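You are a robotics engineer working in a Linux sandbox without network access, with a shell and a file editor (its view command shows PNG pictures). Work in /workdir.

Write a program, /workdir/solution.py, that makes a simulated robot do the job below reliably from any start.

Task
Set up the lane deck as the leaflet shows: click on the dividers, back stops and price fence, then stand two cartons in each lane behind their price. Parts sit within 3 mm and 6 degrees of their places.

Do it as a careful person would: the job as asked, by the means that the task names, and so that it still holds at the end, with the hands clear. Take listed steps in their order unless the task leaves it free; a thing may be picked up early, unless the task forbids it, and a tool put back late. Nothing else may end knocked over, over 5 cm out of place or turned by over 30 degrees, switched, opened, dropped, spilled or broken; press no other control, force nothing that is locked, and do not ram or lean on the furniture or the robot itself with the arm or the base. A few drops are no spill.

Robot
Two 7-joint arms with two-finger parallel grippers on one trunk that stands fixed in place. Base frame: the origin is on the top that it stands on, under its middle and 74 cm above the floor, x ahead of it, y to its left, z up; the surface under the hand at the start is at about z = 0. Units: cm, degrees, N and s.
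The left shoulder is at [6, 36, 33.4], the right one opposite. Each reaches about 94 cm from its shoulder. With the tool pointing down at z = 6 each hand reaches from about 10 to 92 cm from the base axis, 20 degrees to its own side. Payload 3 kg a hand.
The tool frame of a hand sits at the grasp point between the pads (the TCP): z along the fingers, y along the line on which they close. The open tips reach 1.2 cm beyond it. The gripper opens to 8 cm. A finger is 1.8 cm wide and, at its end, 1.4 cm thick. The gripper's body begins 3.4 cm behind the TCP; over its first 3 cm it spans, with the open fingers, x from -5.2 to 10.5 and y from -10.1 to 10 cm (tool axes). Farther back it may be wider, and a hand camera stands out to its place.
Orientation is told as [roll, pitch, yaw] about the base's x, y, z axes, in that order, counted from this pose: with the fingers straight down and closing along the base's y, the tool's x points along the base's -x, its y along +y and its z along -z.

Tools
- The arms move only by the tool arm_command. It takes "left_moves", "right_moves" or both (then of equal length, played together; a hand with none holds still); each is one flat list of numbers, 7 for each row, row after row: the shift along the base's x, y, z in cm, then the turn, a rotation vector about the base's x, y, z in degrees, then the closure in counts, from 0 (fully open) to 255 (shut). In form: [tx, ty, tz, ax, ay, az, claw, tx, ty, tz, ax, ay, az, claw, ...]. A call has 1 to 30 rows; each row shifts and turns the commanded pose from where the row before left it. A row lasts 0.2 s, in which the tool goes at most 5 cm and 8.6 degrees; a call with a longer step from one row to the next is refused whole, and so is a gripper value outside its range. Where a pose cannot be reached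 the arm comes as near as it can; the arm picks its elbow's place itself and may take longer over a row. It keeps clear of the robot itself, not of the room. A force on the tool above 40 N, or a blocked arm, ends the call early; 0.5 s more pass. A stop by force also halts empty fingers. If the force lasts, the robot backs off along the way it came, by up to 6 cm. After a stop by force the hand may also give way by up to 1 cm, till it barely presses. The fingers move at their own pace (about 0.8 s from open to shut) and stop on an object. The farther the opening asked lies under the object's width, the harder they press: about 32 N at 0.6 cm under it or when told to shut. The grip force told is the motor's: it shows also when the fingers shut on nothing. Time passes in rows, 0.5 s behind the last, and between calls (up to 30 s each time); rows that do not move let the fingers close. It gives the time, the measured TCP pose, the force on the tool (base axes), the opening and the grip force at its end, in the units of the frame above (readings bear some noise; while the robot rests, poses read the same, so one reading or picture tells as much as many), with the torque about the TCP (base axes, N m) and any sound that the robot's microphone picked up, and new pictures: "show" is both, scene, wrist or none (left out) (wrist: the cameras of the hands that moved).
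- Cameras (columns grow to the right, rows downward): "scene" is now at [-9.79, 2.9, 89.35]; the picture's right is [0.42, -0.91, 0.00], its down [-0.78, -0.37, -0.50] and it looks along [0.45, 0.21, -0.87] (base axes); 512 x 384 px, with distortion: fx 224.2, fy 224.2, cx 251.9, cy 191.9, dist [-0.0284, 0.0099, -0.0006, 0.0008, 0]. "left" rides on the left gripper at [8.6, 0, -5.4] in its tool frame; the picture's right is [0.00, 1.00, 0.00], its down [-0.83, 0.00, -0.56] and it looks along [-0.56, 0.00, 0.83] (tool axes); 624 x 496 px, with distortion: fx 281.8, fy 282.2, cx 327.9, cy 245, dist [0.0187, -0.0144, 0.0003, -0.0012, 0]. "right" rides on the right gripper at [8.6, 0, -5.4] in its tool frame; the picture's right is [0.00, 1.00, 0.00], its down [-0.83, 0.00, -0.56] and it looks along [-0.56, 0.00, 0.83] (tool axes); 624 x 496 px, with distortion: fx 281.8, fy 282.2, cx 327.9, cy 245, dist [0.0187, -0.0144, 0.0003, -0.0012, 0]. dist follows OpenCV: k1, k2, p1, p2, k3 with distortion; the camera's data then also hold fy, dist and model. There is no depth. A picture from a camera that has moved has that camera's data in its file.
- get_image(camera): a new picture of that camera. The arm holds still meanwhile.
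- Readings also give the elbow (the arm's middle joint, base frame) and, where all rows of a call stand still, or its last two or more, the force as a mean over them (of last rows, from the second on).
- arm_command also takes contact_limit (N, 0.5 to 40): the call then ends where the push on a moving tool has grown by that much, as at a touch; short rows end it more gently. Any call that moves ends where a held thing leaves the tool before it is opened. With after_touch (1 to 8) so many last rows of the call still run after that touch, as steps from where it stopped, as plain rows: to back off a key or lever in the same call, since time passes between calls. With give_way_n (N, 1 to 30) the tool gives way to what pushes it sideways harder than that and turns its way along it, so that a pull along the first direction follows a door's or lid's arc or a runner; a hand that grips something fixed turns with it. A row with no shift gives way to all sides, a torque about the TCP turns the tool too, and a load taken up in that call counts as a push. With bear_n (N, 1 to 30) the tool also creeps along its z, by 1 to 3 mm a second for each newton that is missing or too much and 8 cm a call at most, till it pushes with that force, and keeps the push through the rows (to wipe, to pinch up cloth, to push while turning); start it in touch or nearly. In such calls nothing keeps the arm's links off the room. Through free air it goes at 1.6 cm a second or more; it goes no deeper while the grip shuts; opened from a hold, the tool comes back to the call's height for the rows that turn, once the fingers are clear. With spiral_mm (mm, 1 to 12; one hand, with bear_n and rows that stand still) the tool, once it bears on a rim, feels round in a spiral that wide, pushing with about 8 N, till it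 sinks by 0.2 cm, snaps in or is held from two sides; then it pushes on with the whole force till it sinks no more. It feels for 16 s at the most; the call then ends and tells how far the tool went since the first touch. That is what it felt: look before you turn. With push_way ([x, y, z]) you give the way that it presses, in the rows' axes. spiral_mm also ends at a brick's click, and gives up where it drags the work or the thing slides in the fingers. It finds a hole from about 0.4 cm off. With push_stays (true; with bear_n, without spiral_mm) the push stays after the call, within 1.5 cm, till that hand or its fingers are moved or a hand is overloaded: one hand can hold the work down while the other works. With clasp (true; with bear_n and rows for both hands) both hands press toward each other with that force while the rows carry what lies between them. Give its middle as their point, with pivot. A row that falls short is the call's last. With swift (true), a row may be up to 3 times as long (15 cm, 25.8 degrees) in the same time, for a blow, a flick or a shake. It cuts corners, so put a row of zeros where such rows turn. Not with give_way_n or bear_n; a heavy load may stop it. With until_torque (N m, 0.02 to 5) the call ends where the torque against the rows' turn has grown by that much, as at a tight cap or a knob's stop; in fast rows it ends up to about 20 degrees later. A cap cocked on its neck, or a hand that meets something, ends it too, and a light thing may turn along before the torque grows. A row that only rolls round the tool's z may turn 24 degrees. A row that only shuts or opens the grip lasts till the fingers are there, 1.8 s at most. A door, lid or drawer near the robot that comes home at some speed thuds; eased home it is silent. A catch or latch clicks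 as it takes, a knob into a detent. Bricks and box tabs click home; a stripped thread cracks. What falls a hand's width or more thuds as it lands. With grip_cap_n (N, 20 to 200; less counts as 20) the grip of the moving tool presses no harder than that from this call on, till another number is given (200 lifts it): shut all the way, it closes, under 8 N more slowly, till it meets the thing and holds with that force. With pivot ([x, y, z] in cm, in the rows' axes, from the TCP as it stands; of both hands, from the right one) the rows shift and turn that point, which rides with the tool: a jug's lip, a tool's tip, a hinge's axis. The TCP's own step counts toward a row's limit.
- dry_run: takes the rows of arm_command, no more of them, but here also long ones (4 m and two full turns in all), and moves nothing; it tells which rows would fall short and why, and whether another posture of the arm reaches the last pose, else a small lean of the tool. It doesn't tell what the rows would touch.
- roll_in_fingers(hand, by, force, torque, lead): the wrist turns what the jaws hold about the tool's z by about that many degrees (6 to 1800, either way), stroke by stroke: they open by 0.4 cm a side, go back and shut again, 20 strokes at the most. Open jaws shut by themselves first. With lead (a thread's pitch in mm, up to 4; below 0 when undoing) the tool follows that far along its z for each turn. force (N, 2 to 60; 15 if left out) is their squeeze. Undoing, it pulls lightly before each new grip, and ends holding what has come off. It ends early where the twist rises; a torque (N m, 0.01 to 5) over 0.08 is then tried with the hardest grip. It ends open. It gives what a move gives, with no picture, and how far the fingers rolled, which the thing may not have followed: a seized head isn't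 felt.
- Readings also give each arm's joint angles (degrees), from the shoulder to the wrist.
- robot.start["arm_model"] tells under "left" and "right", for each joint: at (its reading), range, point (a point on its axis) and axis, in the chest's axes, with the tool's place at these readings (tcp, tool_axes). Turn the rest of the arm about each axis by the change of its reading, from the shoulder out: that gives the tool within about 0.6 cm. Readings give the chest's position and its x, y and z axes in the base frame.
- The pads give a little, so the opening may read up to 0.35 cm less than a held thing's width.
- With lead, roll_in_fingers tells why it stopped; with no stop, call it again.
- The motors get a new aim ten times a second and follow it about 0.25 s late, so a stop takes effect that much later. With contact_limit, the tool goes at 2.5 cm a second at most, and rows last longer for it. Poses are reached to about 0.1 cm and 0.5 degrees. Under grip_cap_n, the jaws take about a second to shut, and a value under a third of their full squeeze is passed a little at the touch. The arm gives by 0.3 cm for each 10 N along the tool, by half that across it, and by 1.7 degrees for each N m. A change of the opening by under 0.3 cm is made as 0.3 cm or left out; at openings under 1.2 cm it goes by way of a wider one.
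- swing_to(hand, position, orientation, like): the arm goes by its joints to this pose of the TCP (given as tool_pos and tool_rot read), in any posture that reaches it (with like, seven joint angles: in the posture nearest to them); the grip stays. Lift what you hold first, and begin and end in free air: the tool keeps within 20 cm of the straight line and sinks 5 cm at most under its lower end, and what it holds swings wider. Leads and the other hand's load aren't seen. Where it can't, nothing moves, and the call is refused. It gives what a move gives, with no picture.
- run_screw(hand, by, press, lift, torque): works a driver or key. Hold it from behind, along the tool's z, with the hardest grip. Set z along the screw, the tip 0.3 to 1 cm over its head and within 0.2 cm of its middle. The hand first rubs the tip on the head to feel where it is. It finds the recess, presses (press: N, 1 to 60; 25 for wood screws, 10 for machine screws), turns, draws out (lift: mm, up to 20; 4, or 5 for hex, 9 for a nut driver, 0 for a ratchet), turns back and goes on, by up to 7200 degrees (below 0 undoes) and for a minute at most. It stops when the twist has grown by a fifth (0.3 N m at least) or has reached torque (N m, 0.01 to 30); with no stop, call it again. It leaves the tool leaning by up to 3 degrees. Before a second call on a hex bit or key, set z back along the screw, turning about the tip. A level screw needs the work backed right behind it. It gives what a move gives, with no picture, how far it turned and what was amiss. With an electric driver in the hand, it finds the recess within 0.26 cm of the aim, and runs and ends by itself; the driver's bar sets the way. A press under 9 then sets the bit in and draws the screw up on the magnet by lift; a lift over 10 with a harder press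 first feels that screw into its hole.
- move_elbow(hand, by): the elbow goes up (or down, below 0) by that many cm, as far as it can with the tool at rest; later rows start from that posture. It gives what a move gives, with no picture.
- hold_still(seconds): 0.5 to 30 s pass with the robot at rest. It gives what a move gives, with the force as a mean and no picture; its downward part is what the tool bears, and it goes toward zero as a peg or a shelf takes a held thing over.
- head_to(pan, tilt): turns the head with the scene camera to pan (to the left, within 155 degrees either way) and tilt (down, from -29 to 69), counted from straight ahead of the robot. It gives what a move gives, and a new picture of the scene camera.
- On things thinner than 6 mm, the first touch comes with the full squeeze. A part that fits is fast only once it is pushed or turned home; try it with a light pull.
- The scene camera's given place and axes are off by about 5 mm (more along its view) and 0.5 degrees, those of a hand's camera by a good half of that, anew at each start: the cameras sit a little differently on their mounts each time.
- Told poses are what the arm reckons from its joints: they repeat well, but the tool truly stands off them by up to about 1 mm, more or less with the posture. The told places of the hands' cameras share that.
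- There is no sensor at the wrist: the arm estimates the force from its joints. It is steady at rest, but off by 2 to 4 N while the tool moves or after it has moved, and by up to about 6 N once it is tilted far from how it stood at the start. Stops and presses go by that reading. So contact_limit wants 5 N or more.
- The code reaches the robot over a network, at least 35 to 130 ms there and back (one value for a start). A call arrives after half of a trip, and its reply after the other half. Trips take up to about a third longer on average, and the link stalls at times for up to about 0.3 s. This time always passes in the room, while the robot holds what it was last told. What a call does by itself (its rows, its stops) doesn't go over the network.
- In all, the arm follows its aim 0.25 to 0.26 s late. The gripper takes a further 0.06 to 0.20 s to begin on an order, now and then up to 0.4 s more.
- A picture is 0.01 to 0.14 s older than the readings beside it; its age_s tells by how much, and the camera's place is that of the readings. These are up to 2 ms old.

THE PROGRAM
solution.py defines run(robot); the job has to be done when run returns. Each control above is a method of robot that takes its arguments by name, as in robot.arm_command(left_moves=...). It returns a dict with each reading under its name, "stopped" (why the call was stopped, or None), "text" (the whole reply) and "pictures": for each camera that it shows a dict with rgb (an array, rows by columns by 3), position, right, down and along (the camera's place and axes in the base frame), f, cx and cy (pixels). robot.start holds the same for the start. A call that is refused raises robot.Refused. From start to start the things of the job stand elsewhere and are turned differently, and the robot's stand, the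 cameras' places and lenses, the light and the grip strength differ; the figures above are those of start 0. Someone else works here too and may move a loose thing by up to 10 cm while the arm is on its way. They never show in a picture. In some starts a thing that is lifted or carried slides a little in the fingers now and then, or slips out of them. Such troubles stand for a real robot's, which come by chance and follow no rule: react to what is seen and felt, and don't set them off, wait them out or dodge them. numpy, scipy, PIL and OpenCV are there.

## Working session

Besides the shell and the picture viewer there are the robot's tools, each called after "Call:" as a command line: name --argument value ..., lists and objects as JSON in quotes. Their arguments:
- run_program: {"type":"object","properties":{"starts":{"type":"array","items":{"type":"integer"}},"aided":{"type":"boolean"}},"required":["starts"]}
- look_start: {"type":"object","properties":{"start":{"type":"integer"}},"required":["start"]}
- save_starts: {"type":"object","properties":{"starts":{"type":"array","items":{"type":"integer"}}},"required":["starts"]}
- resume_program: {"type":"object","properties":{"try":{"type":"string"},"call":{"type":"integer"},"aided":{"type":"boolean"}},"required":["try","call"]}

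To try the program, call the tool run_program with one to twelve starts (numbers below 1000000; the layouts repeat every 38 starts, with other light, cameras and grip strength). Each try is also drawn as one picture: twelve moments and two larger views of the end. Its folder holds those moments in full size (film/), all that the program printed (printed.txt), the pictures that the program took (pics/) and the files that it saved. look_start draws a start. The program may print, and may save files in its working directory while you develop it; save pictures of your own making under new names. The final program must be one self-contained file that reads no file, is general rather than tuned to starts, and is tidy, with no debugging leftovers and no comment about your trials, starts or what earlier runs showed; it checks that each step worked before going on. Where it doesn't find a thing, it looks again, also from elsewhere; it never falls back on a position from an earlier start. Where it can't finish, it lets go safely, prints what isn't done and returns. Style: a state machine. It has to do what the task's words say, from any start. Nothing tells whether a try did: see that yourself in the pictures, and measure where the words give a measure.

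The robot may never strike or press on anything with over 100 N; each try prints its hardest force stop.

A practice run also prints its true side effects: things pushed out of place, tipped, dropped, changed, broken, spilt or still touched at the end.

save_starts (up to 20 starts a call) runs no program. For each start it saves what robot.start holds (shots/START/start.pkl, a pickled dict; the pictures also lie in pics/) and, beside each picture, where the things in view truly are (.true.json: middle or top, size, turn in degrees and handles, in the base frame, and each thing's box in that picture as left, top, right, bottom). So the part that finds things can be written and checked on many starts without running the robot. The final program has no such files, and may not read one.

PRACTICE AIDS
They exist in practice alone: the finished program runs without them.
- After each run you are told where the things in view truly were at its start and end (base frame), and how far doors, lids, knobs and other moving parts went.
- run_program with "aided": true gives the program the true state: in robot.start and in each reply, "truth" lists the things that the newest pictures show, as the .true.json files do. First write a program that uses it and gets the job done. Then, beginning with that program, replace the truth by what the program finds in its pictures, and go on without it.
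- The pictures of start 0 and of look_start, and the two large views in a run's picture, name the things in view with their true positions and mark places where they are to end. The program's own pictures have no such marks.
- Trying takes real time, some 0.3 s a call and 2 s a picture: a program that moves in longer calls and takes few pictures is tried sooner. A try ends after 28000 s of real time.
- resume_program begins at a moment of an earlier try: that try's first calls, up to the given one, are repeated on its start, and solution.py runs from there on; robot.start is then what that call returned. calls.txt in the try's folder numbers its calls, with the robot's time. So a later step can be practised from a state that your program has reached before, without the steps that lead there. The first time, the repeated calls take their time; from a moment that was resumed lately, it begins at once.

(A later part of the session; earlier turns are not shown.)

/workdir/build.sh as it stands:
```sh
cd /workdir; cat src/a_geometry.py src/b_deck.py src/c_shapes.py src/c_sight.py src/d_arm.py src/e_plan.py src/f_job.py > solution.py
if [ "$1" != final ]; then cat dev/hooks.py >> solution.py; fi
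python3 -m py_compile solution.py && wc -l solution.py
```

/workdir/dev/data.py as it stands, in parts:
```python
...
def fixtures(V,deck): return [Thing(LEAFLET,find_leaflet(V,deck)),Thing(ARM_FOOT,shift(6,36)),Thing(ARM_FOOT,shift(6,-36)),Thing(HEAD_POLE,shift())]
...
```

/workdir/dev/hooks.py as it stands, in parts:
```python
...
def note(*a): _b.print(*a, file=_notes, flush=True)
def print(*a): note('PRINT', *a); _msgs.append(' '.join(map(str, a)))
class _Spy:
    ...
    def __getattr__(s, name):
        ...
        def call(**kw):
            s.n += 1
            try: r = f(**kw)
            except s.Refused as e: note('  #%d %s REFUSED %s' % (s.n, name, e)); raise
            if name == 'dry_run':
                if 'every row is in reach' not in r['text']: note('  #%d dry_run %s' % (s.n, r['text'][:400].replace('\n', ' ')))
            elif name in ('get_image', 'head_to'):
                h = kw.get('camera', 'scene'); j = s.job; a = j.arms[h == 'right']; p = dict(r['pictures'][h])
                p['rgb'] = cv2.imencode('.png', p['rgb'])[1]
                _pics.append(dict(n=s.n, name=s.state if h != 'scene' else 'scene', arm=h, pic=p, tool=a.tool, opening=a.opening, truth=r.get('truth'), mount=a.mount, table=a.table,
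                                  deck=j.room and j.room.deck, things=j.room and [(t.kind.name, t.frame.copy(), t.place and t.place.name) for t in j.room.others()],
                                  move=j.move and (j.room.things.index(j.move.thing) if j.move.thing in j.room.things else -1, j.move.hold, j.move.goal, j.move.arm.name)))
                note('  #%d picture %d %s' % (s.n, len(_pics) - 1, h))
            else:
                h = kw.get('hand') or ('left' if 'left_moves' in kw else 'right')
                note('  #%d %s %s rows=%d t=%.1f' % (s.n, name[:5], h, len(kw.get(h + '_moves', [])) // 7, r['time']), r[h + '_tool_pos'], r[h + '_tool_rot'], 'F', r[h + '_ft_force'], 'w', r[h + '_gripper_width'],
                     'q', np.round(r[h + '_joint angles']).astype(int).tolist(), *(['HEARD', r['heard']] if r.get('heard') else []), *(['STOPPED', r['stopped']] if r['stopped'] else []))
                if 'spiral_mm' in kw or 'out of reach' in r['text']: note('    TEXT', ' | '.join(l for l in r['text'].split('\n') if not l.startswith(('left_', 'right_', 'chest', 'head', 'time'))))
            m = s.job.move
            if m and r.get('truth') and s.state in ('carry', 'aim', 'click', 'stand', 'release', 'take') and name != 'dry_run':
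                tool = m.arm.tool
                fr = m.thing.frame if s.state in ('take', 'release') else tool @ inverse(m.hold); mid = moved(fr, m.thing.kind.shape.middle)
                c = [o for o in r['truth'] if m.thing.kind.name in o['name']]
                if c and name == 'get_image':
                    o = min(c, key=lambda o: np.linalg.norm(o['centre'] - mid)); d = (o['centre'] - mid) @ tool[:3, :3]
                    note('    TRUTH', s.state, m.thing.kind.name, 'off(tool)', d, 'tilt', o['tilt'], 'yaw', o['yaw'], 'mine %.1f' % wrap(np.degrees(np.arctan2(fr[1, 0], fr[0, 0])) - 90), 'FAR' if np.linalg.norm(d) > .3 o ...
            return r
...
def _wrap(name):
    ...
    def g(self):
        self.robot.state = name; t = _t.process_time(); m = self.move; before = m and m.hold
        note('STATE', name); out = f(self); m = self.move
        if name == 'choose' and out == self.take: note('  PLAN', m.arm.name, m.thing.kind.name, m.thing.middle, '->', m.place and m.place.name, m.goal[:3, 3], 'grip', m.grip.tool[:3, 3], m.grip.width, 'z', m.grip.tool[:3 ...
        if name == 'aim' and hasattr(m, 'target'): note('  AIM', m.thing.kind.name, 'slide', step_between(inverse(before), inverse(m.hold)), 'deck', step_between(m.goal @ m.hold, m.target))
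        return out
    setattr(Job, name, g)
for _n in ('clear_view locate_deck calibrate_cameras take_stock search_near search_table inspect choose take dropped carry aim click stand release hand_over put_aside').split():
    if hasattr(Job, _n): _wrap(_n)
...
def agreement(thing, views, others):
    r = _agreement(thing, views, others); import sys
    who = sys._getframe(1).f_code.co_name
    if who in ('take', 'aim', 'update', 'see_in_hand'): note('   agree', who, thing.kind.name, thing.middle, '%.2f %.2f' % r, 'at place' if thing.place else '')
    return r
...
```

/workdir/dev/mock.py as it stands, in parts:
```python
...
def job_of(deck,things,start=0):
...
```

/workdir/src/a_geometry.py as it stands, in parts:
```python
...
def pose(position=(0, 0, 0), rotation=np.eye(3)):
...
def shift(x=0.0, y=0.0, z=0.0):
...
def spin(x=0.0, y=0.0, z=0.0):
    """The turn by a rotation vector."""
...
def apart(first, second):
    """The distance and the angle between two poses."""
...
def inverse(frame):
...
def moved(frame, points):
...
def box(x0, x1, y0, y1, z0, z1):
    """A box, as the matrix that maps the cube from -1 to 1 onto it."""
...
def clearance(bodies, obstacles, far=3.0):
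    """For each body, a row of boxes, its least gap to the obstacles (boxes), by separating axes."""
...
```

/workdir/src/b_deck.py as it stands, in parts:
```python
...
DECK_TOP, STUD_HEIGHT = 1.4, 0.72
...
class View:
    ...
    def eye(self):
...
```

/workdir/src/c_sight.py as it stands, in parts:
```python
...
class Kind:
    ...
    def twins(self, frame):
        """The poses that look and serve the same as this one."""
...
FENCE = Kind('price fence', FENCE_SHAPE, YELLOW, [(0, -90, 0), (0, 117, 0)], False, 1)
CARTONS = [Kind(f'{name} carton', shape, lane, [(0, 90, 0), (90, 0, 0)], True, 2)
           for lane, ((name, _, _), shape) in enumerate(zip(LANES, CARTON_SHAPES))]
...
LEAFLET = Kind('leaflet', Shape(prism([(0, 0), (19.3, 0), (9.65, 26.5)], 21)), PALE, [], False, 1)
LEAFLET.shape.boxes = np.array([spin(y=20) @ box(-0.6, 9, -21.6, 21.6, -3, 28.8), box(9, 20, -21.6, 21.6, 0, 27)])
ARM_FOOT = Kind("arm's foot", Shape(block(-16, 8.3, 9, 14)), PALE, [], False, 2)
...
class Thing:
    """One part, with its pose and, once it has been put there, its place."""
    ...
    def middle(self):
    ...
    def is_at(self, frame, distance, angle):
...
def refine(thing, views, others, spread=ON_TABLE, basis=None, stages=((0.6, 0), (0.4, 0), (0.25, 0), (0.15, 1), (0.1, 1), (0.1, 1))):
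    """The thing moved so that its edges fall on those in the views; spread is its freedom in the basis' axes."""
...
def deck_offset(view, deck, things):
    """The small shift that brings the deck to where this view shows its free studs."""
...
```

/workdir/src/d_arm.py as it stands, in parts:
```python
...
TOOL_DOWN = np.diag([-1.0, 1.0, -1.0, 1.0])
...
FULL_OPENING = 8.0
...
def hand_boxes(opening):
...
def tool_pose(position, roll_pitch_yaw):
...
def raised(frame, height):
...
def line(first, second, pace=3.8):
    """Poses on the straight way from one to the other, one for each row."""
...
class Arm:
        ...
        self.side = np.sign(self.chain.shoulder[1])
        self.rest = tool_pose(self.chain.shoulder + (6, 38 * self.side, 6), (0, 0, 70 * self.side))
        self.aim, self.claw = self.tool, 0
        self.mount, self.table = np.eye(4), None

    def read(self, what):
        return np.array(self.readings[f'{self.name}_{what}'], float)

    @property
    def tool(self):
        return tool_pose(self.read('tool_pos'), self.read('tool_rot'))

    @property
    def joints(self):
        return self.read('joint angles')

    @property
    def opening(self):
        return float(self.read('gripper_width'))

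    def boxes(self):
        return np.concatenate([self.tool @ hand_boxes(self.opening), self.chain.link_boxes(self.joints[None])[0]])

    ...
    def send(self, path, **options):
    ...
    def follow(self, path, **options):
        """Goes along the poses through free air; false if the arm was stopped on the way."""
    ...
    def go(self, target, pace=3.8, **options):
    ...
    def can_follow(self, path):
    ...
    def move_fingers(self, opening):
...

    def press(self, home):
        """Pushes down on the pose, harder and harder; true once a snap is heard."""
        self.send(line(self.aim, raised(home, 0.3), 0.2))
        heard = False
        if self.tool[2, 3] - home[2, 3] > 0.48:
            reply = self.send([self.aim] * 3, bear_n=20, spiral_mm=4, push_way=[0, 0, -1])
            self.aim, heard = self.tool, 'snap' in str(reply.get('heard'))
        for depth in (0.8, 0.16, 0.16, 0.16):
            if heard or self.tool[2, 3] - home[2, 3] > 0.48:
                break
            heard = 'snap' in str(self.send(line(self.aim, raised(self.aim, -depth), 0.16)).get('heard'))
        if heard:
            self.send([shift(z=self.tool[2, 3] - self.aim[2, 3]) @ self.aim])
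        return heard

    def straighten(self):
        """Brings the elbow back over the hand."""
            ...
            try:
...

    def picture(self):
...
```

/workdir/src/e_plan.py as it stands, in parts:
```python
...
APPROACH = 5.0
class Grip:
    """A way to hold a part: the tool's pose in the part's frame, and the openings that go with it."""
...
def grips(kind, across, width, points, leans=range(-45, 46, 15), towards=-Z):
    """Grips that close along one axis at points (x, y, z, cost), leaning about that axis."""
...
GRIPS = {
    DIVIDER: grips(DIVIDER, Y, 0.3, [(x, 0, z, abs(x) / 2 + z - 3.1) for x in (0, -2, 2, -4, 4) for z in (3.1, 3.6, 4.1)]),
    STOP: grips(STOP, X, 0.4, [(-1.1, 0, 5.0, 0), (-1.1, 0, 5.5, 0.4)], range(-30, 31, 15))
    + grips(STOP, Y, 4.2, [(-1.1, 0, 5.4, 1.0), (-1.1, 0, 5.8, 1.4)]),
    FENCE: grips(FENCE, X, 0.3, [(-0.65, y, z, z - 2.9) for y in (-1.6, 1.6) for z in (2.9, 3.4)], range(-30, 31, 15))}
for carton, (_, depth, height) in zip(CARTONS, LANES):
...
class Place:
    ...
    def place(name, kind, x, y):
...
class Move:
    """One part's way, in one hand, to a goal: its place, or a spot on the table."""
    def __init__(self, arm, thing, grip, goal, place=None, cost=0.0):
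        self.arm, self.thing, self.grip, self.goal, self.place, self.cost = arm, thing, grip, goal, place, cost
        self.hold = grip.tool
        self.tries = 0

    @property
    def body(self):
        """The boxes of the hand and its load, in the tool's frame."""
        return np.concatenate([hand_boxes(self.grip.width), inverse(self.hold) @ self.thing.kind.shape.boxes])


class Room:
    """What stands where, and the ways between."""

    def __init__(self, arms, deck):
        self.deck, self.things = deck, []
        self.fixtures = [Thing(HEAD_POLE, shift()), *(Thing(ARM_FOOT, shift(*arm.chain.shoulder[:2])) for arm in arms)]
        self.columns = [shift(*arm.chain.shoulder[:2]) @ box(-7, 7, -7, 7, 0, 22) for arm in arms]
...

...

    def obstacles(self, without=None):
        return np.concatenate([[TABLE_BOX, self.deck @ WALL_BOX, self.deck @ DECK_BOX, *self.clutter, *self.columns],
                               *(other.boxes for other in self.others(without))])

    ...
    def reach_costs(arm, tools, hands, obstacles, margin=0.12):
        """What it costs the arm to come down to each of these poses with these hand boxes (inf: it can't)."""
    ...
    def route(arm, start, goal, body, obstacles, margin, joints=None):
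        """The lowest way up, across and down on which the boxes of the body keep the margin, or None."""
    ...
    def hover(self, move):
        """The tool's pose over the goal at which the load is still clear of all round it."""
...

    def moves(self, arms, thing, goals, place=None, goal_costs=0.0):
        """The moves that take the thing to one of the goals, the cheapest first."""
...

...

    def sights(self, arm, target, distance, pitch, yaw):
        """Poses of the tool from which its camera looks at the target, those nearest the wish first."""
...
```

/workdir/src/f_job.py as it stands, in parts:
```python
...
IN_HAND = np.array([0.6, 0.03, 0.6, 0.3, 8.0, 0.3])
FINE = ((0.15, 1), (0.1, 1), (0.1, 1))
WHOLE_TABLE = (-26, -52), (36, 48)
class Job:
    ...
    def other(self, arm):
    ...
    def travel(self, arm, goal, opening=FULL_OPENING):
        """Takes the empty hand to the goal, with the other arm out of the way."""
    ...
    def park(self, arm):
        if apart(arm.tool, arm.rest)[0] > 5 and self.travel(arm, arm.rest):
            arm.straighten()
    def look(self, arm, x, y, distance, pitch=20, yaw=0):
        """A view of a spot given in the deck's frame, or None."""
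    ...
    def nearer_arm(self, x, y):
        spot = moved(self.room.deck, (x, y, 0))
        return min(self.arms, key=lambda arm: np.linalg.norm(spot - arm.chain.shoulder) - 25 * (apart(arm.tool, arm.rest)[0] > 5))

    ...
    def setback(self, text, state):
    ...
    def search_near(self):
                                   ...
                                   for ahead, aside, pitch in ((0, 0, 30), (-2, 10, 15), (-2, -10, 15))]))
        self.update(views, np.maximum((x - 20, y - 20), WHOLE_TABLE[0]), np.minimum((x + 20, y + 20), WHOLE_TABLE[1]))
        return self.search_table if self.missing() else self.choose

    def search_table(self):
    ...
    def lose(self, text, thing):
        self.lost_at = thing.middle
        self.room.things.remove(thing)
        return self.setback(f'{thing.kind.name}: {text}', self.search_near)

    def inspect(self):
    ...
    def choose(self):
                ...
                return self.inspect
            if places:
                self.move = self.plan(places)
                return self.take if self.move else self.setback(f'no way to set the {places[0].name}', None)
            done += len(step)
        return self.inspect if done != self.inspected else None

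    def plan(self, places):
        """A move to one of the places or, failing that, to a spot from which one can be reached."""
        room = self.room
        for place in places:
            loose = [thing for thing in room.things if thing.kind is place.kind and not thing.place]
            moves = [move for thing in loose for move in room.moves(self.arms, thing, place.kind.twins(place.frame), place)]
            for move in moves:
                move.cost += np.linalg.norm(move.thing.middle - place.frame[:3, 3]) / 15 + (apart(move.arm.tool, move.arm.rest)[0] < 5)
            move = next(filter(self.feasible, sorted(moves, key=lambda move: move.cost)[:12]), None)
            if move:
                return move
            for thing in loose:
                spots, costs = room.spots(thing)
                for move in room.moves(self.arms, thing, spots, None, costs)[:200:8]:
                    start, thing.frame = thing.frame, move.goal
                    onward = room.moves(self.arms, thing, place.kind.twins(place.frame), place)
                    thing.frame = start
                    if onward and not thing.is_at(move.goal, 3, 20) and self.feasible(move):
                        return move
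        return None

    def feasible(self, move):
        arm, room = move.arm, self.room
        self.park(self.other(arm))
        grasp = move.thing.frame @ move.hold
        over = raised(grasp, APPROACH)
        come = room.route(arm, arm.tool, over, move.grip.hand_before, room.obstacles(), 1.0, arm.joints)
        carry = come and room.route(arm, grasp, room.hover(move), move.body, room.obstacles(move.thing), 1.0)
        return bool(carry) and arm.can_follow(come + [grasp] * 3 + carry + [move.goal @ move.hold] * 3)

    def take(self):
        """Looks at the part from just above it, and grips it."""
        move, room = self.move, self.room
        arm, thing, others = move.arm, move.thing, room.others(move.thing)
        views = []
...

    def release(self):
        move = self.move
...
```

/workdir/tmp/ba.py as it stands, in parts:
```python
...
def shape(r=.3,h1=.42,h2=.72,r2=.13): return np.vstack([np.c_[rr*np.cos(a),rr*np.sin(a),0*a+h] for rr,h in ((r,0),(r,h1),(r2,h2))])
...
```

```bash
cd /workdir && cp -r src bak/src_02 && python3 - <<'E'
import re
p='src/e_plan.py'; s=open(p).read()
s=s.replace("""grips(FENCE, X, 0.3, [(-0.65, y, z, z - 2.9) for y in (-1.6, 1.6) for z in (2.9, 3.4)], range(-30, 31, 15))}""",
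"""grips(FENCE, X, 0.3, [(-0.65, y, z, z - 2.9 + abs(y) / 4) for y in (-1.6, 1.6, -6, 6, -10, 10) for z in (2.9, 3.4, 3.9)], range(-30, 31, 15))}""")
s=s.replace("""        self.hold = grip.tool
        self.tries = 0
""","""        self.hold = grip.tool
        self.tries = 0

    @property
    def grasp(self):
        return self.thing.frame @ self.hold
""")
s=s.replace("""class Room:
    \"\"\"What stands where, and the ways between.\"\"\"

    def __init__(self, arms, deck):
        self.deck, self.things = deck, []
""","""class Push(Move):
    \"\"\"A part's way over the table before the open fingers, which go from the start to the end.\"\"\"

    def __init__(self, arm, thing, start, end, goal, cost):
        super().__init__(arm, thing, Grip(inverse(thing.frame) @ start, FULL_OPENING - 1.3, 0), goal, None, cost)
        self.end = end


class Room:
    \"\"\"What stands where, and the ways between.\"\"\"

    def __init__(self, arms, deck):
        self.arms, self.deck, self.things, self.unseen = arms, deck, [], []
""")
s=s.replace("*self.clutter, *self.columns],","*self.clutter, *self.unseen, *self.columns],")
a=s.index("    def moves(self, arms"); b=s.index("    def sights(")
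s=s[:a]+'''    def take_costs(self, arm, thing):
        """What each of the thing's grips costs the arm."""
        options = GRIPS[thing.kind]
        return [grip.cost for grip in options] + self.reach_costs(
            arm, [thing.frame @ grip.tool for grip in options], [grip.hand_before for grip in options], self.obstacles(thing))

    def moves(self, thing, goals, place=None, goal_costs=0.0):
        """The moves that take the thing to one of the goals, the cheapest first."""
        obstacles, options, found = self.obstacles(thing), GRIPS[thing.kind], []
        for arm in self.arms:
            take = self.take_costs(arm, thing)
            if place and thing.kind is FENCE:
                take[[abs(grip.tool[1, 3]) > 2 for grip in options]] = np.inf
            chosen = [at for at in np.argsort(take)[:max(12, 300 // len(goals))] if np.isfinite(take[at])]
            if chosen:
                put = self.reach_costs(arm, [goal @ options[at].tool for at in chosen for goal in goals],
                                       [options[at].hand_after for at in chosen for _ in goals], obstacles)
                costs = put.reshape(len(chosen), -1) + take[chosen, None] + goal_costs
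                found += [Move(arm, thing, options[chosen[row]], goals[column], place, costs[row, column])
                          for row, column in np.argwhere(np.isfinite(costs))]
        return sorted(found, key=lambda move: move.cost)

    def spots(self, thing, away_from=()):
        """Poses in which the thing may stand on the free table, and how awkward each is."""
        spots = [(x, y, yaw) for x in (-14, -6, 2, 9, 12, 15) for y in range(-42, 43, 6) for yaw in range(-180, 180, 45)]
        frames = np.array([self.deck @ shift(x, y) @ spin(z=yaw) for x, y, yaw in spots])
        gaps = clearance(frames[:, None] @ thing.kind.shape.boxes, self.obstacles(thing)[1:], far=6)
        costs = (np.linalg.norm(frames[:, :3, 3] - thing.middle, axis=1) / 20 + (6 - gaps) / 2
                 + np.abs(np.array(spots)[:, 2]) / 180 + [abs(y) / 30 for _, y, _ in spots])
        for point in away_from:
            gaps[np.linalg.norm(frames[:, :3, 3] - point, axis=1) < 17] = 0
        best = [at for at in np.argsort(costs) if gaps[at] > 2][:120]
        return frames[best], costs[best]

    def pushes(self, thing):
        """The ways to draw the fence from the leaflet towards the deck, the cheapest first."""
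        local, obstacles, hand = inverse(self.deck) @ thing.frame, self.obstacles(thing), hand_boxes(FULL_OPENING)
        (x, y, _), askew = moved(local, thing.kind.shape.middle), math.atan(local[0, 1] / local[1, 1])
        found = []
        for distance in np.arange(1.0, 7, 0.5):
            goal = shift(x - distance, y) @ spin(z=math.degrees(askew)) @ shift(-x, -y) @ local
            pushed = Thing(thing.kind, self.deck @ goal)
            if clearance([pushed.boxes], obstacles[1:])[0] < 1:
                break
            behind = moved(goal, thing.kind.shape.corners)[:, 0].max() + 0.9
            ends = [self.deck @ tool_pose((behind, y, 1.55), (0, 0, yaw)) for yaw in (0, 180)]
            starts = [shift(*self.deck[:3, 0] * (distance + 6 * abs(math.tan(askew)) + 0.8)) @ end for end in ends]
            afterwards = min(cost for arm in self.arms for cost in self.suppose(thing, pushed.frame, self.take_costs, arm, thing))
            for arm in self.arms:
                costs = self.reach_costs(arm, starts + ends, [hand] * 4, obstacles).reshape(2, 2).sum(0) + afterwards
                found += [Push(arm, thing, *way, pushed.frame, cost) for *way, cost in zip(starts, ends, costs) if np.isfinite(cost)]
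        return sorted(found, key=lambda move: move.cost)

    @staticmethod
    def suppose(thing, frame, question, *arguments):
        """The answer to the question if the thing stood in that pose."""
        true_frame, thing.frame = thing.frame, frame
        answer = question(*arguments)
        thing.frame = true_frame
        return answer

    def options(self, place):
        """Moves that help to fill the place, the most direct first."""
        goals, loose = place.kind.twins(place.frame), [thing for thing in self.things if not thing.place]
        intruders = [thing for thing in loose if clearance([thing.boxes], place.frame @ place.kind.shape.boxes)[0] < 0.1]
        fitting = [thing for thing in intruders or loose if thing.kind is place.kind and len(intruders) < 2]
        moves = [move for thing in fitting for move in self.moves(thing, goals, place)]
        yield from sorted(moves, key=lambda move: move.cost + np.linalg.norm(move.thing.middle - place.frame[:3, 3]) / 15
                          + move.arm.parked)[:12]
        for thing in intruders or fitting:
            spots, costs = self.spots(thing)
            for move in self.moves(thing, spots, None, costs)[:200:8]:
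                if intruders or not thing.is_at(move.goal, 3, 20) and self.suppose(thing, move.goal, self.moves, thing, goals, place):
                    yield move
            if thing.kind is FENCE:
                yield from self.pushes(thing)[:6]
        cramped = [thing.middle for thing in (intruders or fitting)[:1]] + [place.frame[:3, 3]]
        gaps = [np.linalg.norm(thing.middle - cramped, axis=1).min() for thing in loose]
        for thing in [loose[at] for at in np.argsort(gaps) if 0 < gaps[at] < 15]:
            spots, costs = self.spots(thing, cramped)
            yield from self.moves(thing, spots, None, costs)[:100:10]

'''+s[b:]
open(p,'w').write(s)

p='src/d_arm.py'; s=open(p).read()
s=s.replace("""    def boxes(self):
        return np.concatenate([self.tool""","""    @property
    def parked(self):
        return apart(self.tool, self.rest)[0] < 5

    def boxes(self):
        return np.concatenate([self.tool""")
a=s.index("    def press(self, home)"); b=s.index("    def straighten(")
s=s[:a]+'''    def press(self):
        """From a light touch, pushes down harder and harder; true once a snap is heard."""
        for depth in (0.8, 0.16, 0.16, 0.16):
            reply = self.send(line(self.aim, raised(self.aim, -depth), 0.16))
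            heard = 'snap' in str(reply.get('heard'))
            if heard or reply['stopped'] or self.read('ft_force')[2] > 24:
                break
        self.ease()
        return heard

    def feel_round(self):
        """Bears down in a spiral till the load sinks in; true if a snap is heard."""
        reply = self.send([self.aim] * 3, bear_n=20, spiral_mm=4, push_way=[0, 0, -1])
        self.aim = self.tool
        self.ease()
        return 'snap' in str(reply.get('heard'))

    def ease(self):
        """Takes the downward push off the tool."""
        self.send([raised(self.aim, self.tool[2, 3] - self.aim[2, 3])])

'''+s[b:]
open(p,'w').write(s)

p='src/f_job.py'; s=open(p).read()
s=s.replace("if apart(arm.tool, arm.rest)[0] > 5 and self.travel(arm, arm.rest):","if not arm.parked and self.travel(arm, arm.rest):")
s=s.replace("- 25 * (apart(arm.tool, arm.rest)[0] > 5))","+ 25 * arm.parked)")
s=s.replace("""        self.lost_at = thing.middle
        self.room.things.remove(thing)
""","""        self.lost_at = thing.middle
        self.room.things.remove(thing)
        self.room.unseen = [shift(*thing.middle[:2]) @ box(-12, 12, -12, 12, 0, 10)]
""")
s=s.replace("""np.minimum((x + 20, y + 20), WHOLE_TABLE[1]))
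""","""np.minimum((x + 20, y + 20), WHOLE_TABLE[1]))
        self.room.unseen = []
""")
a=s.index("            if places:\n                self.move = self.plan"); 
s=s[:a]+'''            if places:
                self.move = next((move for place in places for move in self.room.options(place) if self.feasible(move)), None)
                return self.approach if self.move else self.setback(f'no way to set the {places[0].name}', None)
            done += len(step)
        return self.inspect if done != self.inspected else None

    def feasible(self, move):
        arm, room = move.arm, self.room
        self.park(self.other(arm))
        come = room.route(arm, arm.tool, raised(move.grasp, APPROACH), move.grip.hand_before, room.obstacles(), 1.0, arm.joints)
        if isinstance(move, Push):
            return bool(come) and arm.can_follow(come + [move.grasp] * 3 + [move.end] * 3)
        carry = come and room.route(arm, move.grasp, room.hover(move), move.body, room.obstacles(move.thing), 1.0)
        return bool(carry) and arm.can_follow(come + [move.grasp] * 3 + carry + [move.goal @ move.hold] * 3)

    def approach(self):
        """Looks at the part from just above it, and brings the fingers down beside it."""
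        move, room = self.move, self.room
        arm, thing, others = move.arm, move.thing, room.others(move.thing)
        views = []
        if thing.kind is FENCE:
            views = list(filter(None, [self.look(arm, *moved(inverse(room.deck), thing.middle)[:2], 26, 15)]))
        if not self.travel(arm, raised(move.grasp, APPROACH), move.grip.before):
            return self.lose('the hand did not get there', thing)
        views.append(arm.picture())
        seen = refine(thing, views, others)
        if agreement(seen, views[-1:], others)[0] < 0.5 or not seen.is_at(thing.frame, 0.8, 8):
            return self.lose('it is not where it was seen', thing)
        thing.frame = seen.frame
        if not (arm.go(raised(move.grasp, 3), 1.0, contact_limit=8) and arm.go(move.grasp, 0.5, contact_limit=8)):
            arm.go(raised(move.grasp, APPROACH))
            return self.lose('the fingers met something', thing)
        return self.push if isinstance(move, Push) else self.grip

    def push(self):
        move = self.move
        move.arm.go(move.end, 0.5, contact_limit=8)
        move.arm.go(line(move.arm.aim, move.grasp, 0.5)[0])
        move.arm.go(raised(move.arm.aim, APPROACH), 1.5)
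        move.thing.frame, self.lost_at = move.goal, move.thing.middle
        return self.setback('the fence had to be drawn from the leaflet', self.search_near)

    def grip(self):
        move = self.move
        arm, thing = move.arm, move.thing
        arm.move_fingers(0)
        if not self.holds(move):
            self.let_go(move)
            return self.lose('the grip missed it', thing)
        move.hold = inverse(thing.frame) @ arm.tool
        move.looks = inverse(arm.tool) @ refine(thing, [arm.picture()], self.room.others(thing), IN_HAND, arm.tool, FINE).frame
        return self.carry

    @staticmethod
    def holds(move):
        return abs(move.arm.opening - move.grip.width + 0.05) < 0.2 + 0.03 * move.grip.width

    @staticmethod
    def let_go(move):
        move.arm.move_fingers(move.grip.after)
        move.arm.go(raised(move.arm.aim, APPROACH), 1.5)

    def dropped(self):
        move = self.move
        move.thing.frame = move.arm.tool @ inverse(move.hold)
        self.let_go(move)
        return self.lose('it slipped from the fingers', move.thing)

    def carry(self):
        move, room = self.move, self.room
        arm = move.arm
        path = room.route(arm, arm.tool, room.hover(move), move.body, room.obstacles(move.thing), 1.0, arm.joints)
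        arrived = path is not None and arm.follow(path)
        if not self.holds(move):
            return self.dropped
        if not arrived:
            arm.go(raised(arm.aim, 3), 1.0, contact_limit=8)
            return self.setback(f'{move.thing.kind.name}: its way is barred', self.put_aside)
        return self.aim

    def aim(self):
        """Sees whether the part has slid in the fingers, and where the studs are from here."""
        move, room = self.move, self.room
        arm, others = move.arm, room.others(move.thing)
        view = arm.picture()
        seen = refine(Thing(move.thing.kind, arm.tool @ move.looks), [view], others, IN_HAND, arm.tool, FINE)
        slide = inverse(arm.tool) @ seen.frame @ inverse(move.looks)
        if np.greater(apart(slide, np.eye(4)), (0.35, 3)).any():
            move.hold, move.looks = move.hold @ inverse(slide), slide @ move.looks
        move.target = deck_offset(view, room.deck, others + [seen]) @ move.goal @ move.hold
        return self.click if move.place and move.thing.kind not in CARTONS else self.stand

    def click(self):
        move = self.move
        arm = move.arm

        def sunk():
            return arm.tool[2, 3] - move.target[2, 3] < 0.48

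        heard = False
        if arm.go(raised(move.target, STUD_HEIGHT + 0.3), 0.5, contact_limit=8):
            arm.send(line(arm.aim, raised(move.target, 0.3), 0.2))
            heard = arm.press() if sunk() else arm.feel_round()
            if not heard and sunk() and self.holds(move):
                heard = self.press_anew(move)
        if heard:
            return self.release
        arm.go(self.room.hover(move), 0.5)
        if not self.holds(move):
            return self.dropped
        return self.setback(f'the {move.place.name} did not click', self.put_aside)

    def press_anew(self, move):
        """Lets the part settle on its studs, and presses it with a new grip."""
        arm = move.arm
        arm.move_fingers(move.grip.after)
        move.hold = move.grip.tool
        arm.go(raised(move.goal @ move.hold, 0.3), 0.3, contact_limit=8)
        arm.move_fingers(0)
        return self.holds(move) and arm.press()

    def stand(self):
        move = self.move
        arm = move.arm
        over = raised(move.target, arm.tool[2, 3] - move.target[2, 3])
        if arm.go(over, 0.5, contact_limit=7) and arm.go(raised(move.target, 1.2), 0.5, contact_limit=7):
            arm.go(raised(move.target, -0.03), 0.3, contact_limit=7)
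        if not self.holds(move):
            return self.dropped
        if arm.tool[2, 3] - move.target[2, 3] < (0.5 if move.place else 1.2):
            return self.release
        arm.go(over, 1.0)
        return self.setback(f'the {move.thing.kind.name} met something', self.put_aside)

    def put_aside(self):
        """Sends the part in the hand to a free spot on the table or, with none in reach, straight down."""
        move, room = self.move, self.room
        arm, thing, obstacles = move.arm, move.thing, room.obstacles(move.thing)
        thing.frame, move.tries = arm.tool @ inverse(move.hold), move.tries + 1
        spots, costs = room.spots(thing, [] if move.place else [move.goal[:3, 3]])
        costs += room.reach_costs(arm, spots @ move.hold, [move.grip.hand_after] * len(spots), obstacles)
        for at in np.argsort(costs)[:10 if move.tries < 4 else 0]:
            move.goal, move.place = spots[at], None
            if np.isfinite(costs[at]) and room.route(arm, arm.tool, room.hover(move), move.body, obstacles, 1.0, arm.joints):
                return self.carry
        arm.go(raised(arm.tool, -moved(thing.frame, thing.kind.shape.corners)[:, 2].min()), 0.5, contact_limit=7)
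        self.let_go(move)
        return self.lose('it was put down where it hung', thing)

'''+s[s.index("    def release(self)"):]
open(p,'w').write(s)

p='dev/hooks.py'; s=open(p).read()
s=s.replace("('carry', 'aim', 'click', 'stand', 'release', 'take')","('carry', 'aim', 'click', 'stand', 'release', 'approach', 'grip')").replace("('take', 'release')","('approach', 'grip', 'release')")
s=s.replace("out == self.take: note('  PLAN', m.arm.name","out == self.approach: note('  PLAN', type(m).__name__, m.arm.name")
s=s.replace("choose take dropped","choose approach push grip dropped").replace("('take', 'aim', 'update'","('approach', 'aim', 'update'")
s=s.replace("if 'spiral_mm' in kw or","if 'spiral_mm' in kw or r['stopped'] or")
open(p,'w').write(s)
E
sh build.sh; cat > tmp/p1.py <<'E'
from dev.mock import *
e=L('runs/014_start3/log.pkl')[-1]; j=job_of(e['deck'],e['things']); room=j.room
f=[t for t in room.things if t.kind is FENCE][0]; print((inverse(e['deck'])@f.frame)[:2], (inverse(e['deck'])@room.fixtures[-1].frame)[:2])
pl=j.steps[2][0]; t=time.time()
for k,m in zip(range(6),room.options(pl)):
    print(type(m).__name__,m.arm.name,m.thing.kind.name,m.grip.tool[:3,3],(inverse(e['deck'])@m.goal)[:2].ravel(),m.place,'%.1f'%m.cost,j.feasible(m),'%.1f'%(time.time()-t))
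for m in room.pushes(f)[:4]:
    print(type(m).__name__,m.arm.name,m.thing.kind.name,m.grip.tool[:3,3],(inverse(e['deck'])@m.goal)[:2].ravel(),m.place,'%.1f'%m.cost,j.feasible(m),'%.1f'%(time.time()-t))
E
python3 -m tmp.p1
```

```text
1580 solution.py
[[ 0.99  0.1  -0.   15.77]
 [-0.1   0.99  0.    2.05]] [[ 1.    0.02  0.   22.  ]
 [-0.02  1.    0.   -5.5 ]]
```

```bash
cd /workdir && cat > tmp/p3.py <<'E'
from dev.mock import *
e=L('runs/014_start3/log.pkl')[-1]; j=job_of(e['deck'],e['things']); room=j.room
thing=[t for t in room.things if t.kind is FENCE][0]; self=room
local, obstacles, hand = inverse(self.deck) @ thing.frame, self.obstacles(thing), hand_boxes(FULL_OPENING)
(x, y, _), askew = moved(local, thing.kind.shape.middle), math.atan(local[0, 1] / local[1, 1])
print(x,y,askew,e['deck'][:3,3])
for distance in np.arange(1.0, 7, 1):
    goal = shift(x - distance, y) @ spin(z=math.degrees(askew)) @ shift(-x, -y) @ local
    pushed = Thing(thing.kind, self.deck @ goal)
    behind = moved(goal, thing.kind.shape.corners)[:, 0].max() + 0.9
    ends = [self.deck @ tool_pose((behind, y, 1.55), (0, 0, yaw)) for yaw in (0, 180)]
    starts = [shift(*self.deck[:3, 0] * (distance + 6 * abs(math.tan(askew)) + 0.8)) @ end for end in ends]
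    afterwards = [min(self.suppose(thing, pushed.frame, self.take_costs, arm, thing)) for arm in self.arms]
    print(distance,goal[0],clearance([pushed.boxes], obstacles[1:])[0],afterwards,[self.reach_costs(arm, starts + ends, [hand] * 4, obstacles) for arm in self.arms], clearance(np.array(starts+ends)[:,None]@hand,obstacles))
E
python3 -m tmp.p3
```

```text
15.765260881757952 2.046086783133332 0.10254918154096772 [33.31 -4.04  0.  ]
1.0 [ 1.   -0.   -0.   14.77] 3.0 [np.float64(inf), np.float64(inf)] [array([ inf,  inf, 0.98,  inf]), array([ inf,  inf, 0.98,  inf])] [-0.69 -6.36  0.3  -4.09]
2.0 [ 1.   -0.   -0.   13.77] 3.0 [np.float64(1.6385070670246127), np.float64(1.6385070724473572)] [array([ inf,  inf, 0.98,  inf]), array([ inf,  inf, 0.98,  inf])] [-0.69 -6.36  0.3  -3.15]
3.0 [ 1.   -0.   -0.   12.77] 3.0 [np.float64(0.4145492434316968), np.float64(0.4145492489884234)] [array([ inf,  inf, 0.98,  inf]), array([ inf,  inf, 0.98,  inf])] [-0.69 -6.36  0.3  -2.21]
4.0 [ 1.   -0.   -0.   11.77] 3.0 [np.float64(2.081342492641094), np.float64(2.007589614792813)] [array([ inf,  inf, 0.98,  inf]), array([ inf,  inf, 0.98,  inf])] [-0.69 -6.36  0.3  -1.27]
5.0 [ 1.   -0.   -0.   10.77] 2.565292035177583 [np.float64(2.6847889681516373), np.float64(2.6847889738999697)] [array([ inf,  inf, 1.39,  inf]), array([ inf,  inf, 1.39,  inf])] [-0.69 -6.36  0.17 -0.33]
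6.0 [ 1.   -0.   -0.    9.77] 1.5652920406041968 [np.float64(2.6847047224674307), np.float64(2.6847047276421097)] [array([ inf,  inf,  inf, 0.98]), array([ inf,  inf,  inf, 0.98])] [-0.69 -6.36 -0.83  0.3 ]
```

```bash
cd /workdir && python3 - <<'E'
p='src/e_plan.py'; s=open(p).read()
a=s.index("        found = []\n        for distance in np.arange(1.0, 7"); b=s.index("    @staticmethod\n    def suppose")
s=s[:a]+'''        lanes = np.array([[self.deck @ shift(x + behind, y, 1.55 + lean / 100) @ spin(y=-lean) @ spin(z=yaw) @ TOOL_DOWN
                           for behind in np.arange(7, -8, -0.1)] for lean in (0, 10, 20) for yaw in (0, 180)])

        def meeting(boxes, gap):
            return [lane[np.argmax(clearance(lane[:, None] @ hand, boxes) < gap)] for lane in lanes]

        starts, found = meeting(thing.boxes, 0.5), []
        for distance in np.arange(1.0, 7, 0.5):
            goal = self.deck @ shift(x - distance, y) @ spin(z=math.degrees(askew)) @ shift(-x, -y) @ local
            ends = meeting(goal @ thing.kind.shape.boxes, 0)
            afterwards = min(self.suppose(thing, goal, self.take_costs, arm, thing).min() for arm in self.arms)
            for arm in self.arms if clearance([goal @ thing.kind.shape.boxes], obstacles[1:])[0] > 1 else ():
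                costs = self.reach_costs(arm, starts + ends, [hand] * 2 * len(lanes), obstacles).reshape(2, -1).sum(0) + afterwards
                found += [Push(arm, thing, *way, goal, cost + 30 * (1 + way[0][2, 2]))
                          for *way, cost in zip(starts, ends, costs) if np.isfinite(cost)]
        return sorted(found, key=lambda move: move.cost)

'''+s[b:]
open(p,'w').write(s)
E
sed -i 's/m.grip.tool\[:3,3\],(inv/m.grip.tool[:3,3],m.grip.tool[:3,2],(inv/' tmp/p1.py; python3 -m tmp.p1; sh build.sh
```

```text
[[ 0.99  0.1  -0.   15.77]
 [-0.1   0.99  0.    2.05]] [[ 1.    0.02  0.   22.  ]
 [-0.02  1.    0.   -5.5 ]]
1582 solution.py
```

```bash
cd /workdir && cat > tmp/p3.py <<'E'
from dev.mock import *
e=L('runs/014_start3/log.pkl')[-1]; j=job_of(e['deck'],e['things']); room=j.room
thing=[t for t in room.things if t.kind is FENCE][0]; self=room
local, obstacles, hand = inverse(self.deck) @ thing.frame, self.obstacles(thing), hand_boxes(FULL_OPENING)
(x, y, _), askew = moved(local, thing.kind.shape.middle), math.atan(local[0, 1] / local[1, 1])
lanes = np.array([[self.deck @ shift(x + behind, y, 1.55 + lean / 100) @ spin(y=-lean) @ spin(z=yaw) @ TOOL_DOWN for behind in np.arange(7, -8, -0.1)] for lean in (0, 10, 20) for yaw in (0, 180)])
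S=[lane[np.argmax(clearance(lane[:, None] @ hand, thing.boxes) < .5)] for lane in lanes]
for s in S: print((inverse(self.deck)@s)[:3,3],s[:3,2],[clearance([s@hand[i:i+1]],obstacles)[0].round(2) for i in range(len(hand))])
E
python3 -m tmp.p3
```

```text
[18.47  2.05  1.55] [ 0.  0. -1.] [np.float64(0.3), np.float64(1.55), np.float64(2.55), np.float64(0.3), np.float64(1.55), np.float64(2.55), np.float64(2.36), np.float64(-0.29), np.float64(0.97), np.float64(3.0), np.float64(1.64)]
[18.47  2.05  1.55] [ 0.  0. -1.] [np.float64(0.3), np.float64(1.55), np.float64(2.55), np.float64(0.3), np.float64(1.55), np.float64(2.55), np.float64(2.36), np.float64(1.68), np.float64(-5.96), np.float64(-2.11), np.float64(1.64)]
[18.37  2.05  1.65] [ 0.17  0.   -0.98] [np.float64(0.26), np.float64(1.48), np.float64(2.44), np.float64(0.26), np.float64(1.48), np.float64(2.44), np.float64(3.0), np.float64(0.89), np.float64(0.03), np.float64(3.0), np.float64(3.0)]
[18.37  2.05  1.65] [ 0.17  0.   -0.98] [np.float64(0.26), np.float64(1.48), np.float64(2.44), np.float64(0.26), np.float64(1.48), np.float64(2.44), np.float64(3.0), np.float64(2.71), np.float64(-4.29), np.float64(-0.44), np.float64(3.0)]
[22.77  2.05  1.75] [ 0.34  0.   -0.94] [np.float64(-2.02), np.float64(-1.3), np.float64(-0.73), np.float64(-2.18), np.float64(-1.46), np.float64(-0.9), np.float64(-0.25), np.float64(-2.07), np.float64(1.95), np.float64(3.0), np.float64(1.72)]
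[22.27  2.05  1.75] [ 0.34  0.   -0.94] [np.float64(-1.71), np.float64(-0.99), np.float64(-0.43), np.float64(-1.55), np.float64(-0.83), np.float64(-0.26), np.float64(0.22), np.float64(0.01), np.float64(-6.15), np.float64(-2.42), np.float64(2.19)]
```

```bash
cd /workdir && python3 - <<'E'
p='src/e_plan.py'; s=open(p).read()
s=s.replace("""shift(x + behind, y, 1.55 + lean / 100) @ spin(y=-lean) @ spin(z=yaw) @ TOOL_DOWN
                           for behind in np.arange(7, -8, -0.1)] for lean in (0, 10, 20) for yaw in (0, 180)])""",
"""shift(x + behind, y + aside, 1.55 + lean / 100) @ spin(y=-lean) @ TOOL_DOWN
                           for behind in np.arange(5, -8, -0.1)] for lean in (0, 3, 6, 10) for aside in (0, -1.5, 1.5, -3, 3)])""")
s=s.replace("meeting(thing.boxes, 0.5)","meeting(thing.boxes, 0.4)").replace("cost + 30 * (1 + way[0][2, 2]))","cost + abs(moved(inverse(goal), way[1][:3, 3])[1]) / 5)")
open(p,'w').write(s)
p='src/c_sight.py'; s=open(p).read()
s=s.replace("box(-0.6, 9, -21.6","box(-0.35, 9, -21.6")
open(p,'w').write(s)
E
python3 -m tmp.p1; sh build.sh
```

```text
[[ 0.99  0.1  -0.   15.77]
 [-0.1   0.99  0.    2.05]] [[ 1.    0.02  0.   22.  ]
 [-0.02  1.    0.   -5.5 ]]
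Push left price fence [2.53 1.77 1.58] [ 0.05  0.01 -1.  ] [ 1.   -0.   -0.   13.27  0.    1.    0.    2.05] None 2.8 True 2.9
Push right price fence [2.53 1.77 1.58] [ 0.05  0.01 -1.  ] [ 1.   -0.   -0.   13.27  0.    1.    0.    2.05] None 2.8 True 2.9
Push left price fence [2.53 1.77 1.58] [ 0.05  0.01 -1.  ] [ 1.   -0.   -0.   12.77  0.    1.    0.    2.05] None 2.8 True 3.0
Push right price fence [2.53 1.77 1.58] [ 0.05  0.01 -1.  ] [ 1.   -0.   -0.   12.77  0.    1.    0.    2.05] None 2.8 True 3.0
Push right price fence [ 2.6  -2.75  1.55] [-0.  0. -1.] [ 1.   -0.   -0.   13.27  0.    1.    0.    2.05] None 3.0 True 3.1
Push left price fence [ 2.6  -2.75  1.55] [-0.  0. -1.] [ 1.   -0.   -0.   13.27  0.    1.    0.    2.05] None 3.0 True 3.2
Push left price fence [2.53 1.77 1.58] [ 0.05  0.01 -1.  ] [ 1.   -0.   -0.   13.27  0.    1.    0.    2.05] None 2.8 True 6.0
Push right price fence [2.53 1.77 1.58] [ 0.05  0.01 -1.  ] [ 1.   -0.   -0.   13.27  0.    1.    0.    2.05] None 2.8 True 6.1
Push left price fence [2.53 1.77 1.58] [ 0.05  0.01 -1.  ] [ 1.   -0.   -0.   12.77  0.    1.    0.    2.05] None 2.8 True 6.1
Push right price fence [2.53 1.77 1.58] [ 0.05  0.01 -1.  ] [ 1.   -0.   -0.   12.77  0.    1.    0.    2.05] None 2.8 True 6.2
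1582 solution.py
```

Call:
run_program --starts '[3,2,4]' --aided true

```text
start 3: the program ran to its end; ended at 1833 s after 1447 calls; force stops 0; side effects: none; picture: runs/015_start3/film.png
truly, at the start (base frame, cm): rose soap carton middle [43.5, -26.6, 4.3], turned -74.0 degrees; rose soap carton middle [40.8, -40.0, 4.3], turned -85.0 degrees; air freshener carton middle [16.3, -26.2, 3.9], turned -96.0 degrees; air freshener carton middle [26.6, -33.7, 3.9], turned -107.0 degrees; flush block carton middle [50.2, -31.5, 3.5], turned -87.0 degrees; flush block carton middle [56.4, -37.4, 3.5], turned -103.0 degrees; moth ball carton middle [34.0, -29.8, 3.7], turned -170.0 degrees; moth ball carton middle [34.5, -41.9, 3.7], turned 67.0 degrees; lane divider middle [39.8, 39.0, 2.0], turned -100.0 degrees; lane divider middle [30.7, 31.6, 2.0], turned -94.0 degrees; lane divider middle [28.4, 26.0, 2.0], turned -92.0 degrees; lane divider middle [32.3, 21.4, 2.0], turned -88.0 degrees; lane divider middle [24.2, 17.1, 2.0], turned -89.0 degrees; back stop middle [42.6, 31.5, 2.8], turned -109.0 degrees; back stop middle [44.1, 18.6, 2.8], turned -106.0 degrees; back stop middle [55.3, 22.1, 2.8], turned -69.0 degrees
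truly, at the end (base frame, cm): rose soap carton middle [31.1, 7.5, 5.7], turned 92.0 degrees; rose soap carton middle [40.8, -40.0, 4.3], turned -85.0 degrees; air freshener carton middle [16.3, -26.2, 3.9], turned -96.0 degrees; air freshener carton middle [31.6, -0.2, 5.3], turned 86.0 degrees; flush block carton middle [28.6, -8.1, 4.9], turned -91.0 degrees; flush block carton middle [32.3, -7.7, 4.9], turned 87.0 degrees; moth ball carton middle [31.4, -15.7, 5.1], turned -90.0 degrees; moth ball carton middle [34.5, -41.9, 3.7], turned 67.0 degrees; lane divider middle [33.4, 11.4, 3.4], turned -90.0 degrees; lane divider middle [33.4, 3.7, 3.4], turned -90.0 degrees; lane divider middle [33.4, -4.0, 3.4], turned -90.0 degrees; lane divider middle [33.4, -19.4, 3.4], turned 90.0 degrees; lane divider middle [33.4, -11.7, 3.4], turned -90.0 degrees; back stop middle [34.3, 7.5, 4.2], turned -90.0 degrees; back stop middle [34.7, -15.6, 4.3], turned -90.0 degrees; back stop middle [35.1, -0.2, 4.2], turned -89.0 degrees
t was | 1 flush block carton not found | back stop: the fingers met something | a flush block carton is no longer where it was | a back stop is no longer where it was | 1 flush block carton not found | not done: back stop 3, rear flush block carton, rear moth ball carton, rear air freshener carton, front flush block carton, front moth ball carton, front air freshener carton, front rose soap carton cpu 322

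start 2: the program ran to its end; ended at 732 s after 965 calls; force stops 0; side effects: none; picture: runs/015_start2/film.png
truly, at the start (base frame, cm): rose soap carton middle [42.5, -28.1, 4.3], turned -101.0 degrees; rose soap carton middle [41.7, -39.0, 4.3], turned -74.0 degrees; air freshener carton middle [13.3, -18.4, 3.9], turned 135.0 degrees; air freshener carton middle [20.4, -27.4, 3.9], turned -86.0 degrees; flush block carton middle [49.4, -22.0, 3.5], turned -87.0 degrees; flush block carton middle [60.9, -35.9, 3.5], turned -69.0 degrees; moth ball carton middle [36.3, -27.9, 3.7], turned -79.0 degrees; moth ball carton middle [34.0, -36.2, 3.7], turned 143.0 degrees; lane divider middle [24.6, 39.1, 2.0], turned -97.0 degrees; lane divider middle [28.6, 33.2, 2.0], turned -73.0 degrees; lane divider middle [33.3, 27.3, 2.0], turned -87.0 degrees; lane divider middle [33.9, 21.7, 2.0], turned -92.0 degrees; lane divider middle [28.1, 16.9, 2.0], turned -93.0 degrees; back stop middle [55.9, 20.9, 2.8], turned -114.0 degrees; back stop middle [45.2, 22.0, 2.8], turned -90.0 degrees; back stop middle [48.1, 31.9, 2.8], turned -72.0 degrees
truly, at the end (base frame, cm): rose soap carton middle [42.5, -28.1, 4.3], turned -101.0 degrees; rose soap carton middle [41.7, -39.0, 4.3], turned -74.0 degrees; air freshener carton middle [13.3, -18.4, 3.9], turned 135.0 degrees; air freshener carton middle [20.4, -27.4, 3.9], turned -86.0 degrees; flush block carton middle [49.4, -22.0, 3.5], turned -87.0 degrees; flush block carton middle [60.9, -35.9, 3.5], turned -69.0 degrees; moth ball carton middle [36.3, -27.9, 3.7], turned -79.0 degrees; moth ball carton middle [34.0, -36.2, 3.7], turned 143.0 degrees; lane divider middle [24.6, 39.1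, 2.0], turned -97.0 degrees; lane divider middle [33.4, 3.7, 3.4], turned -90.0 degrees; lane divider middle [33.4, -4.0, 3.4], turned -90.0 degrees; lane divider middle [33.4, -19.4, 3.4], turned 90.0 degrees; lane divider middle [33.4, -11.7, 3.4], turned -90.0 degrees; back stop middle [55.9, 20.9, 2.8], turned -114.0 degrees; back stop middle [45.2, 22.0, 2.8], turned -90.0 degrees; back stop middle [48.1, 31.9, 2.8], turned -72.0 degrees
| divider: the hand did not get there | divider: the hand did not get there | divider: the hand did not get there | not done: divider 1, back stop 4, back stop 3, back stop 2, back stop 1, price fence, rear flush block carton, rear moth ball carton, rear air freshener carton, rear rose soap carton, front flush block carton, front moth ball carton, front air freshener carton, front rose soap carton cpu 106

start 4: the program ran to its end; ended at 242 s after 191 calls; force stops 0; side effects: none; picture: runs/015_start4/film.png
truly, at the start (base frame, cm): rose soap carton middle [42.3, -30.4, 4.3], turned -85.0 degrees; rose soap carton middle [43.1, -41.2, 4.3], turned -125.0 degrees; air freshener carton middle [14.8, -19.8, 3.9], turned -108.0 degrees; air freshener carton middle [21.5, -33.3, 3.9], turned -58.0 degrees; flush block carton middle [47.5, -25.1, 3.5], turned -86.0 degrees; flush block carton middle [48.4, -33.1, 3.5], turned -80.0 degrees; moth ball carton middle [34.8, -31.4, 3.7], turned -103.0 degrees; moth ball carton middle [34.1, -42.1, 3.7], turned 26.0 degrees; lane divider middle [31.8, 39.7, 2.0], turned -91.0 degrees; lane divider middle [29.1, 32.3, 2.0], turned -88.0 degrees; lane divider middle [31.5, 28.6, 2.0], turned -92.0 degrees; lane divider middle [20.7, 24.2, 2.0], turned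 -99.0 degrees; lane divider middle [32.9, 19.5, 2.0], turned -87.0 degrees; back stop middle [55.1, 23.9, 2.8], turned -84.0 degrees; back stop middle [44.3, 24.3, 2.8], turned -128.0 degrees; back stop middle [58.9, 30.0, 2.8], turned -76.0 degrees
truly, at the end (base frame, cm): rose soap carton middle [42.3, -30.4, 4.3], turned -85.0 degrees; rose soap carton middle [43.1, -41.2, 4.3], turned -125.0 degrees; air freshener carton middle [14.8, -19.8, 3.9], turned -108.0 degrees; air freshener carton middle [21.5, -33.3, 3.9], turned -58.0 degrees; flush block carton middle [47.5, -25.1, 3.5], turned -86.0 degrees; flush block carton middle [48.4, -33.1, 3.5], turned -80.0 degrees; moth ball carton middle [34.8, -31.4, 3.7], turned -103.0 degrees; moth ball carton middle [34.1, -42.1, 3.7], turned 26.0 degrees; lane divider middle [33.4, 3.7, 3.4], turned -90.0 degrees; lane divider middle [33.4, -4.0, 3.4], turned 90.0 degrees; lane divider middle [33.4, -11.7, 3.4], turned -90.0 degrees; lane divider middle [28.5, 19.6, 1.3], turned 51.0 degrees; lane divider middle [33.4, -19.4, 3.4], turned 90.0 degrees; back stop middle [55.1, 23.9, 2.8], turned -84.0 degrees; back stop middle [44.3, 24.3, 2.8], turned -128.0 degrees; back stop middle [58.9, 30.0, 2.8], turned -76.0 degrees
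rom the fingers | divider: the grip missed it | divider: the hand did not get there | no way to set the divider 1 | not done: divider 1, back stop 4, back stop 3, back stop 2, back stop 1, price fence, rear flush block carton, rear moth ball carton, rear air freshener carton, rear rose soap carton, front flush block carton, front moth ball carton, front air freshener carton, front rose soap carton cpu 24
```

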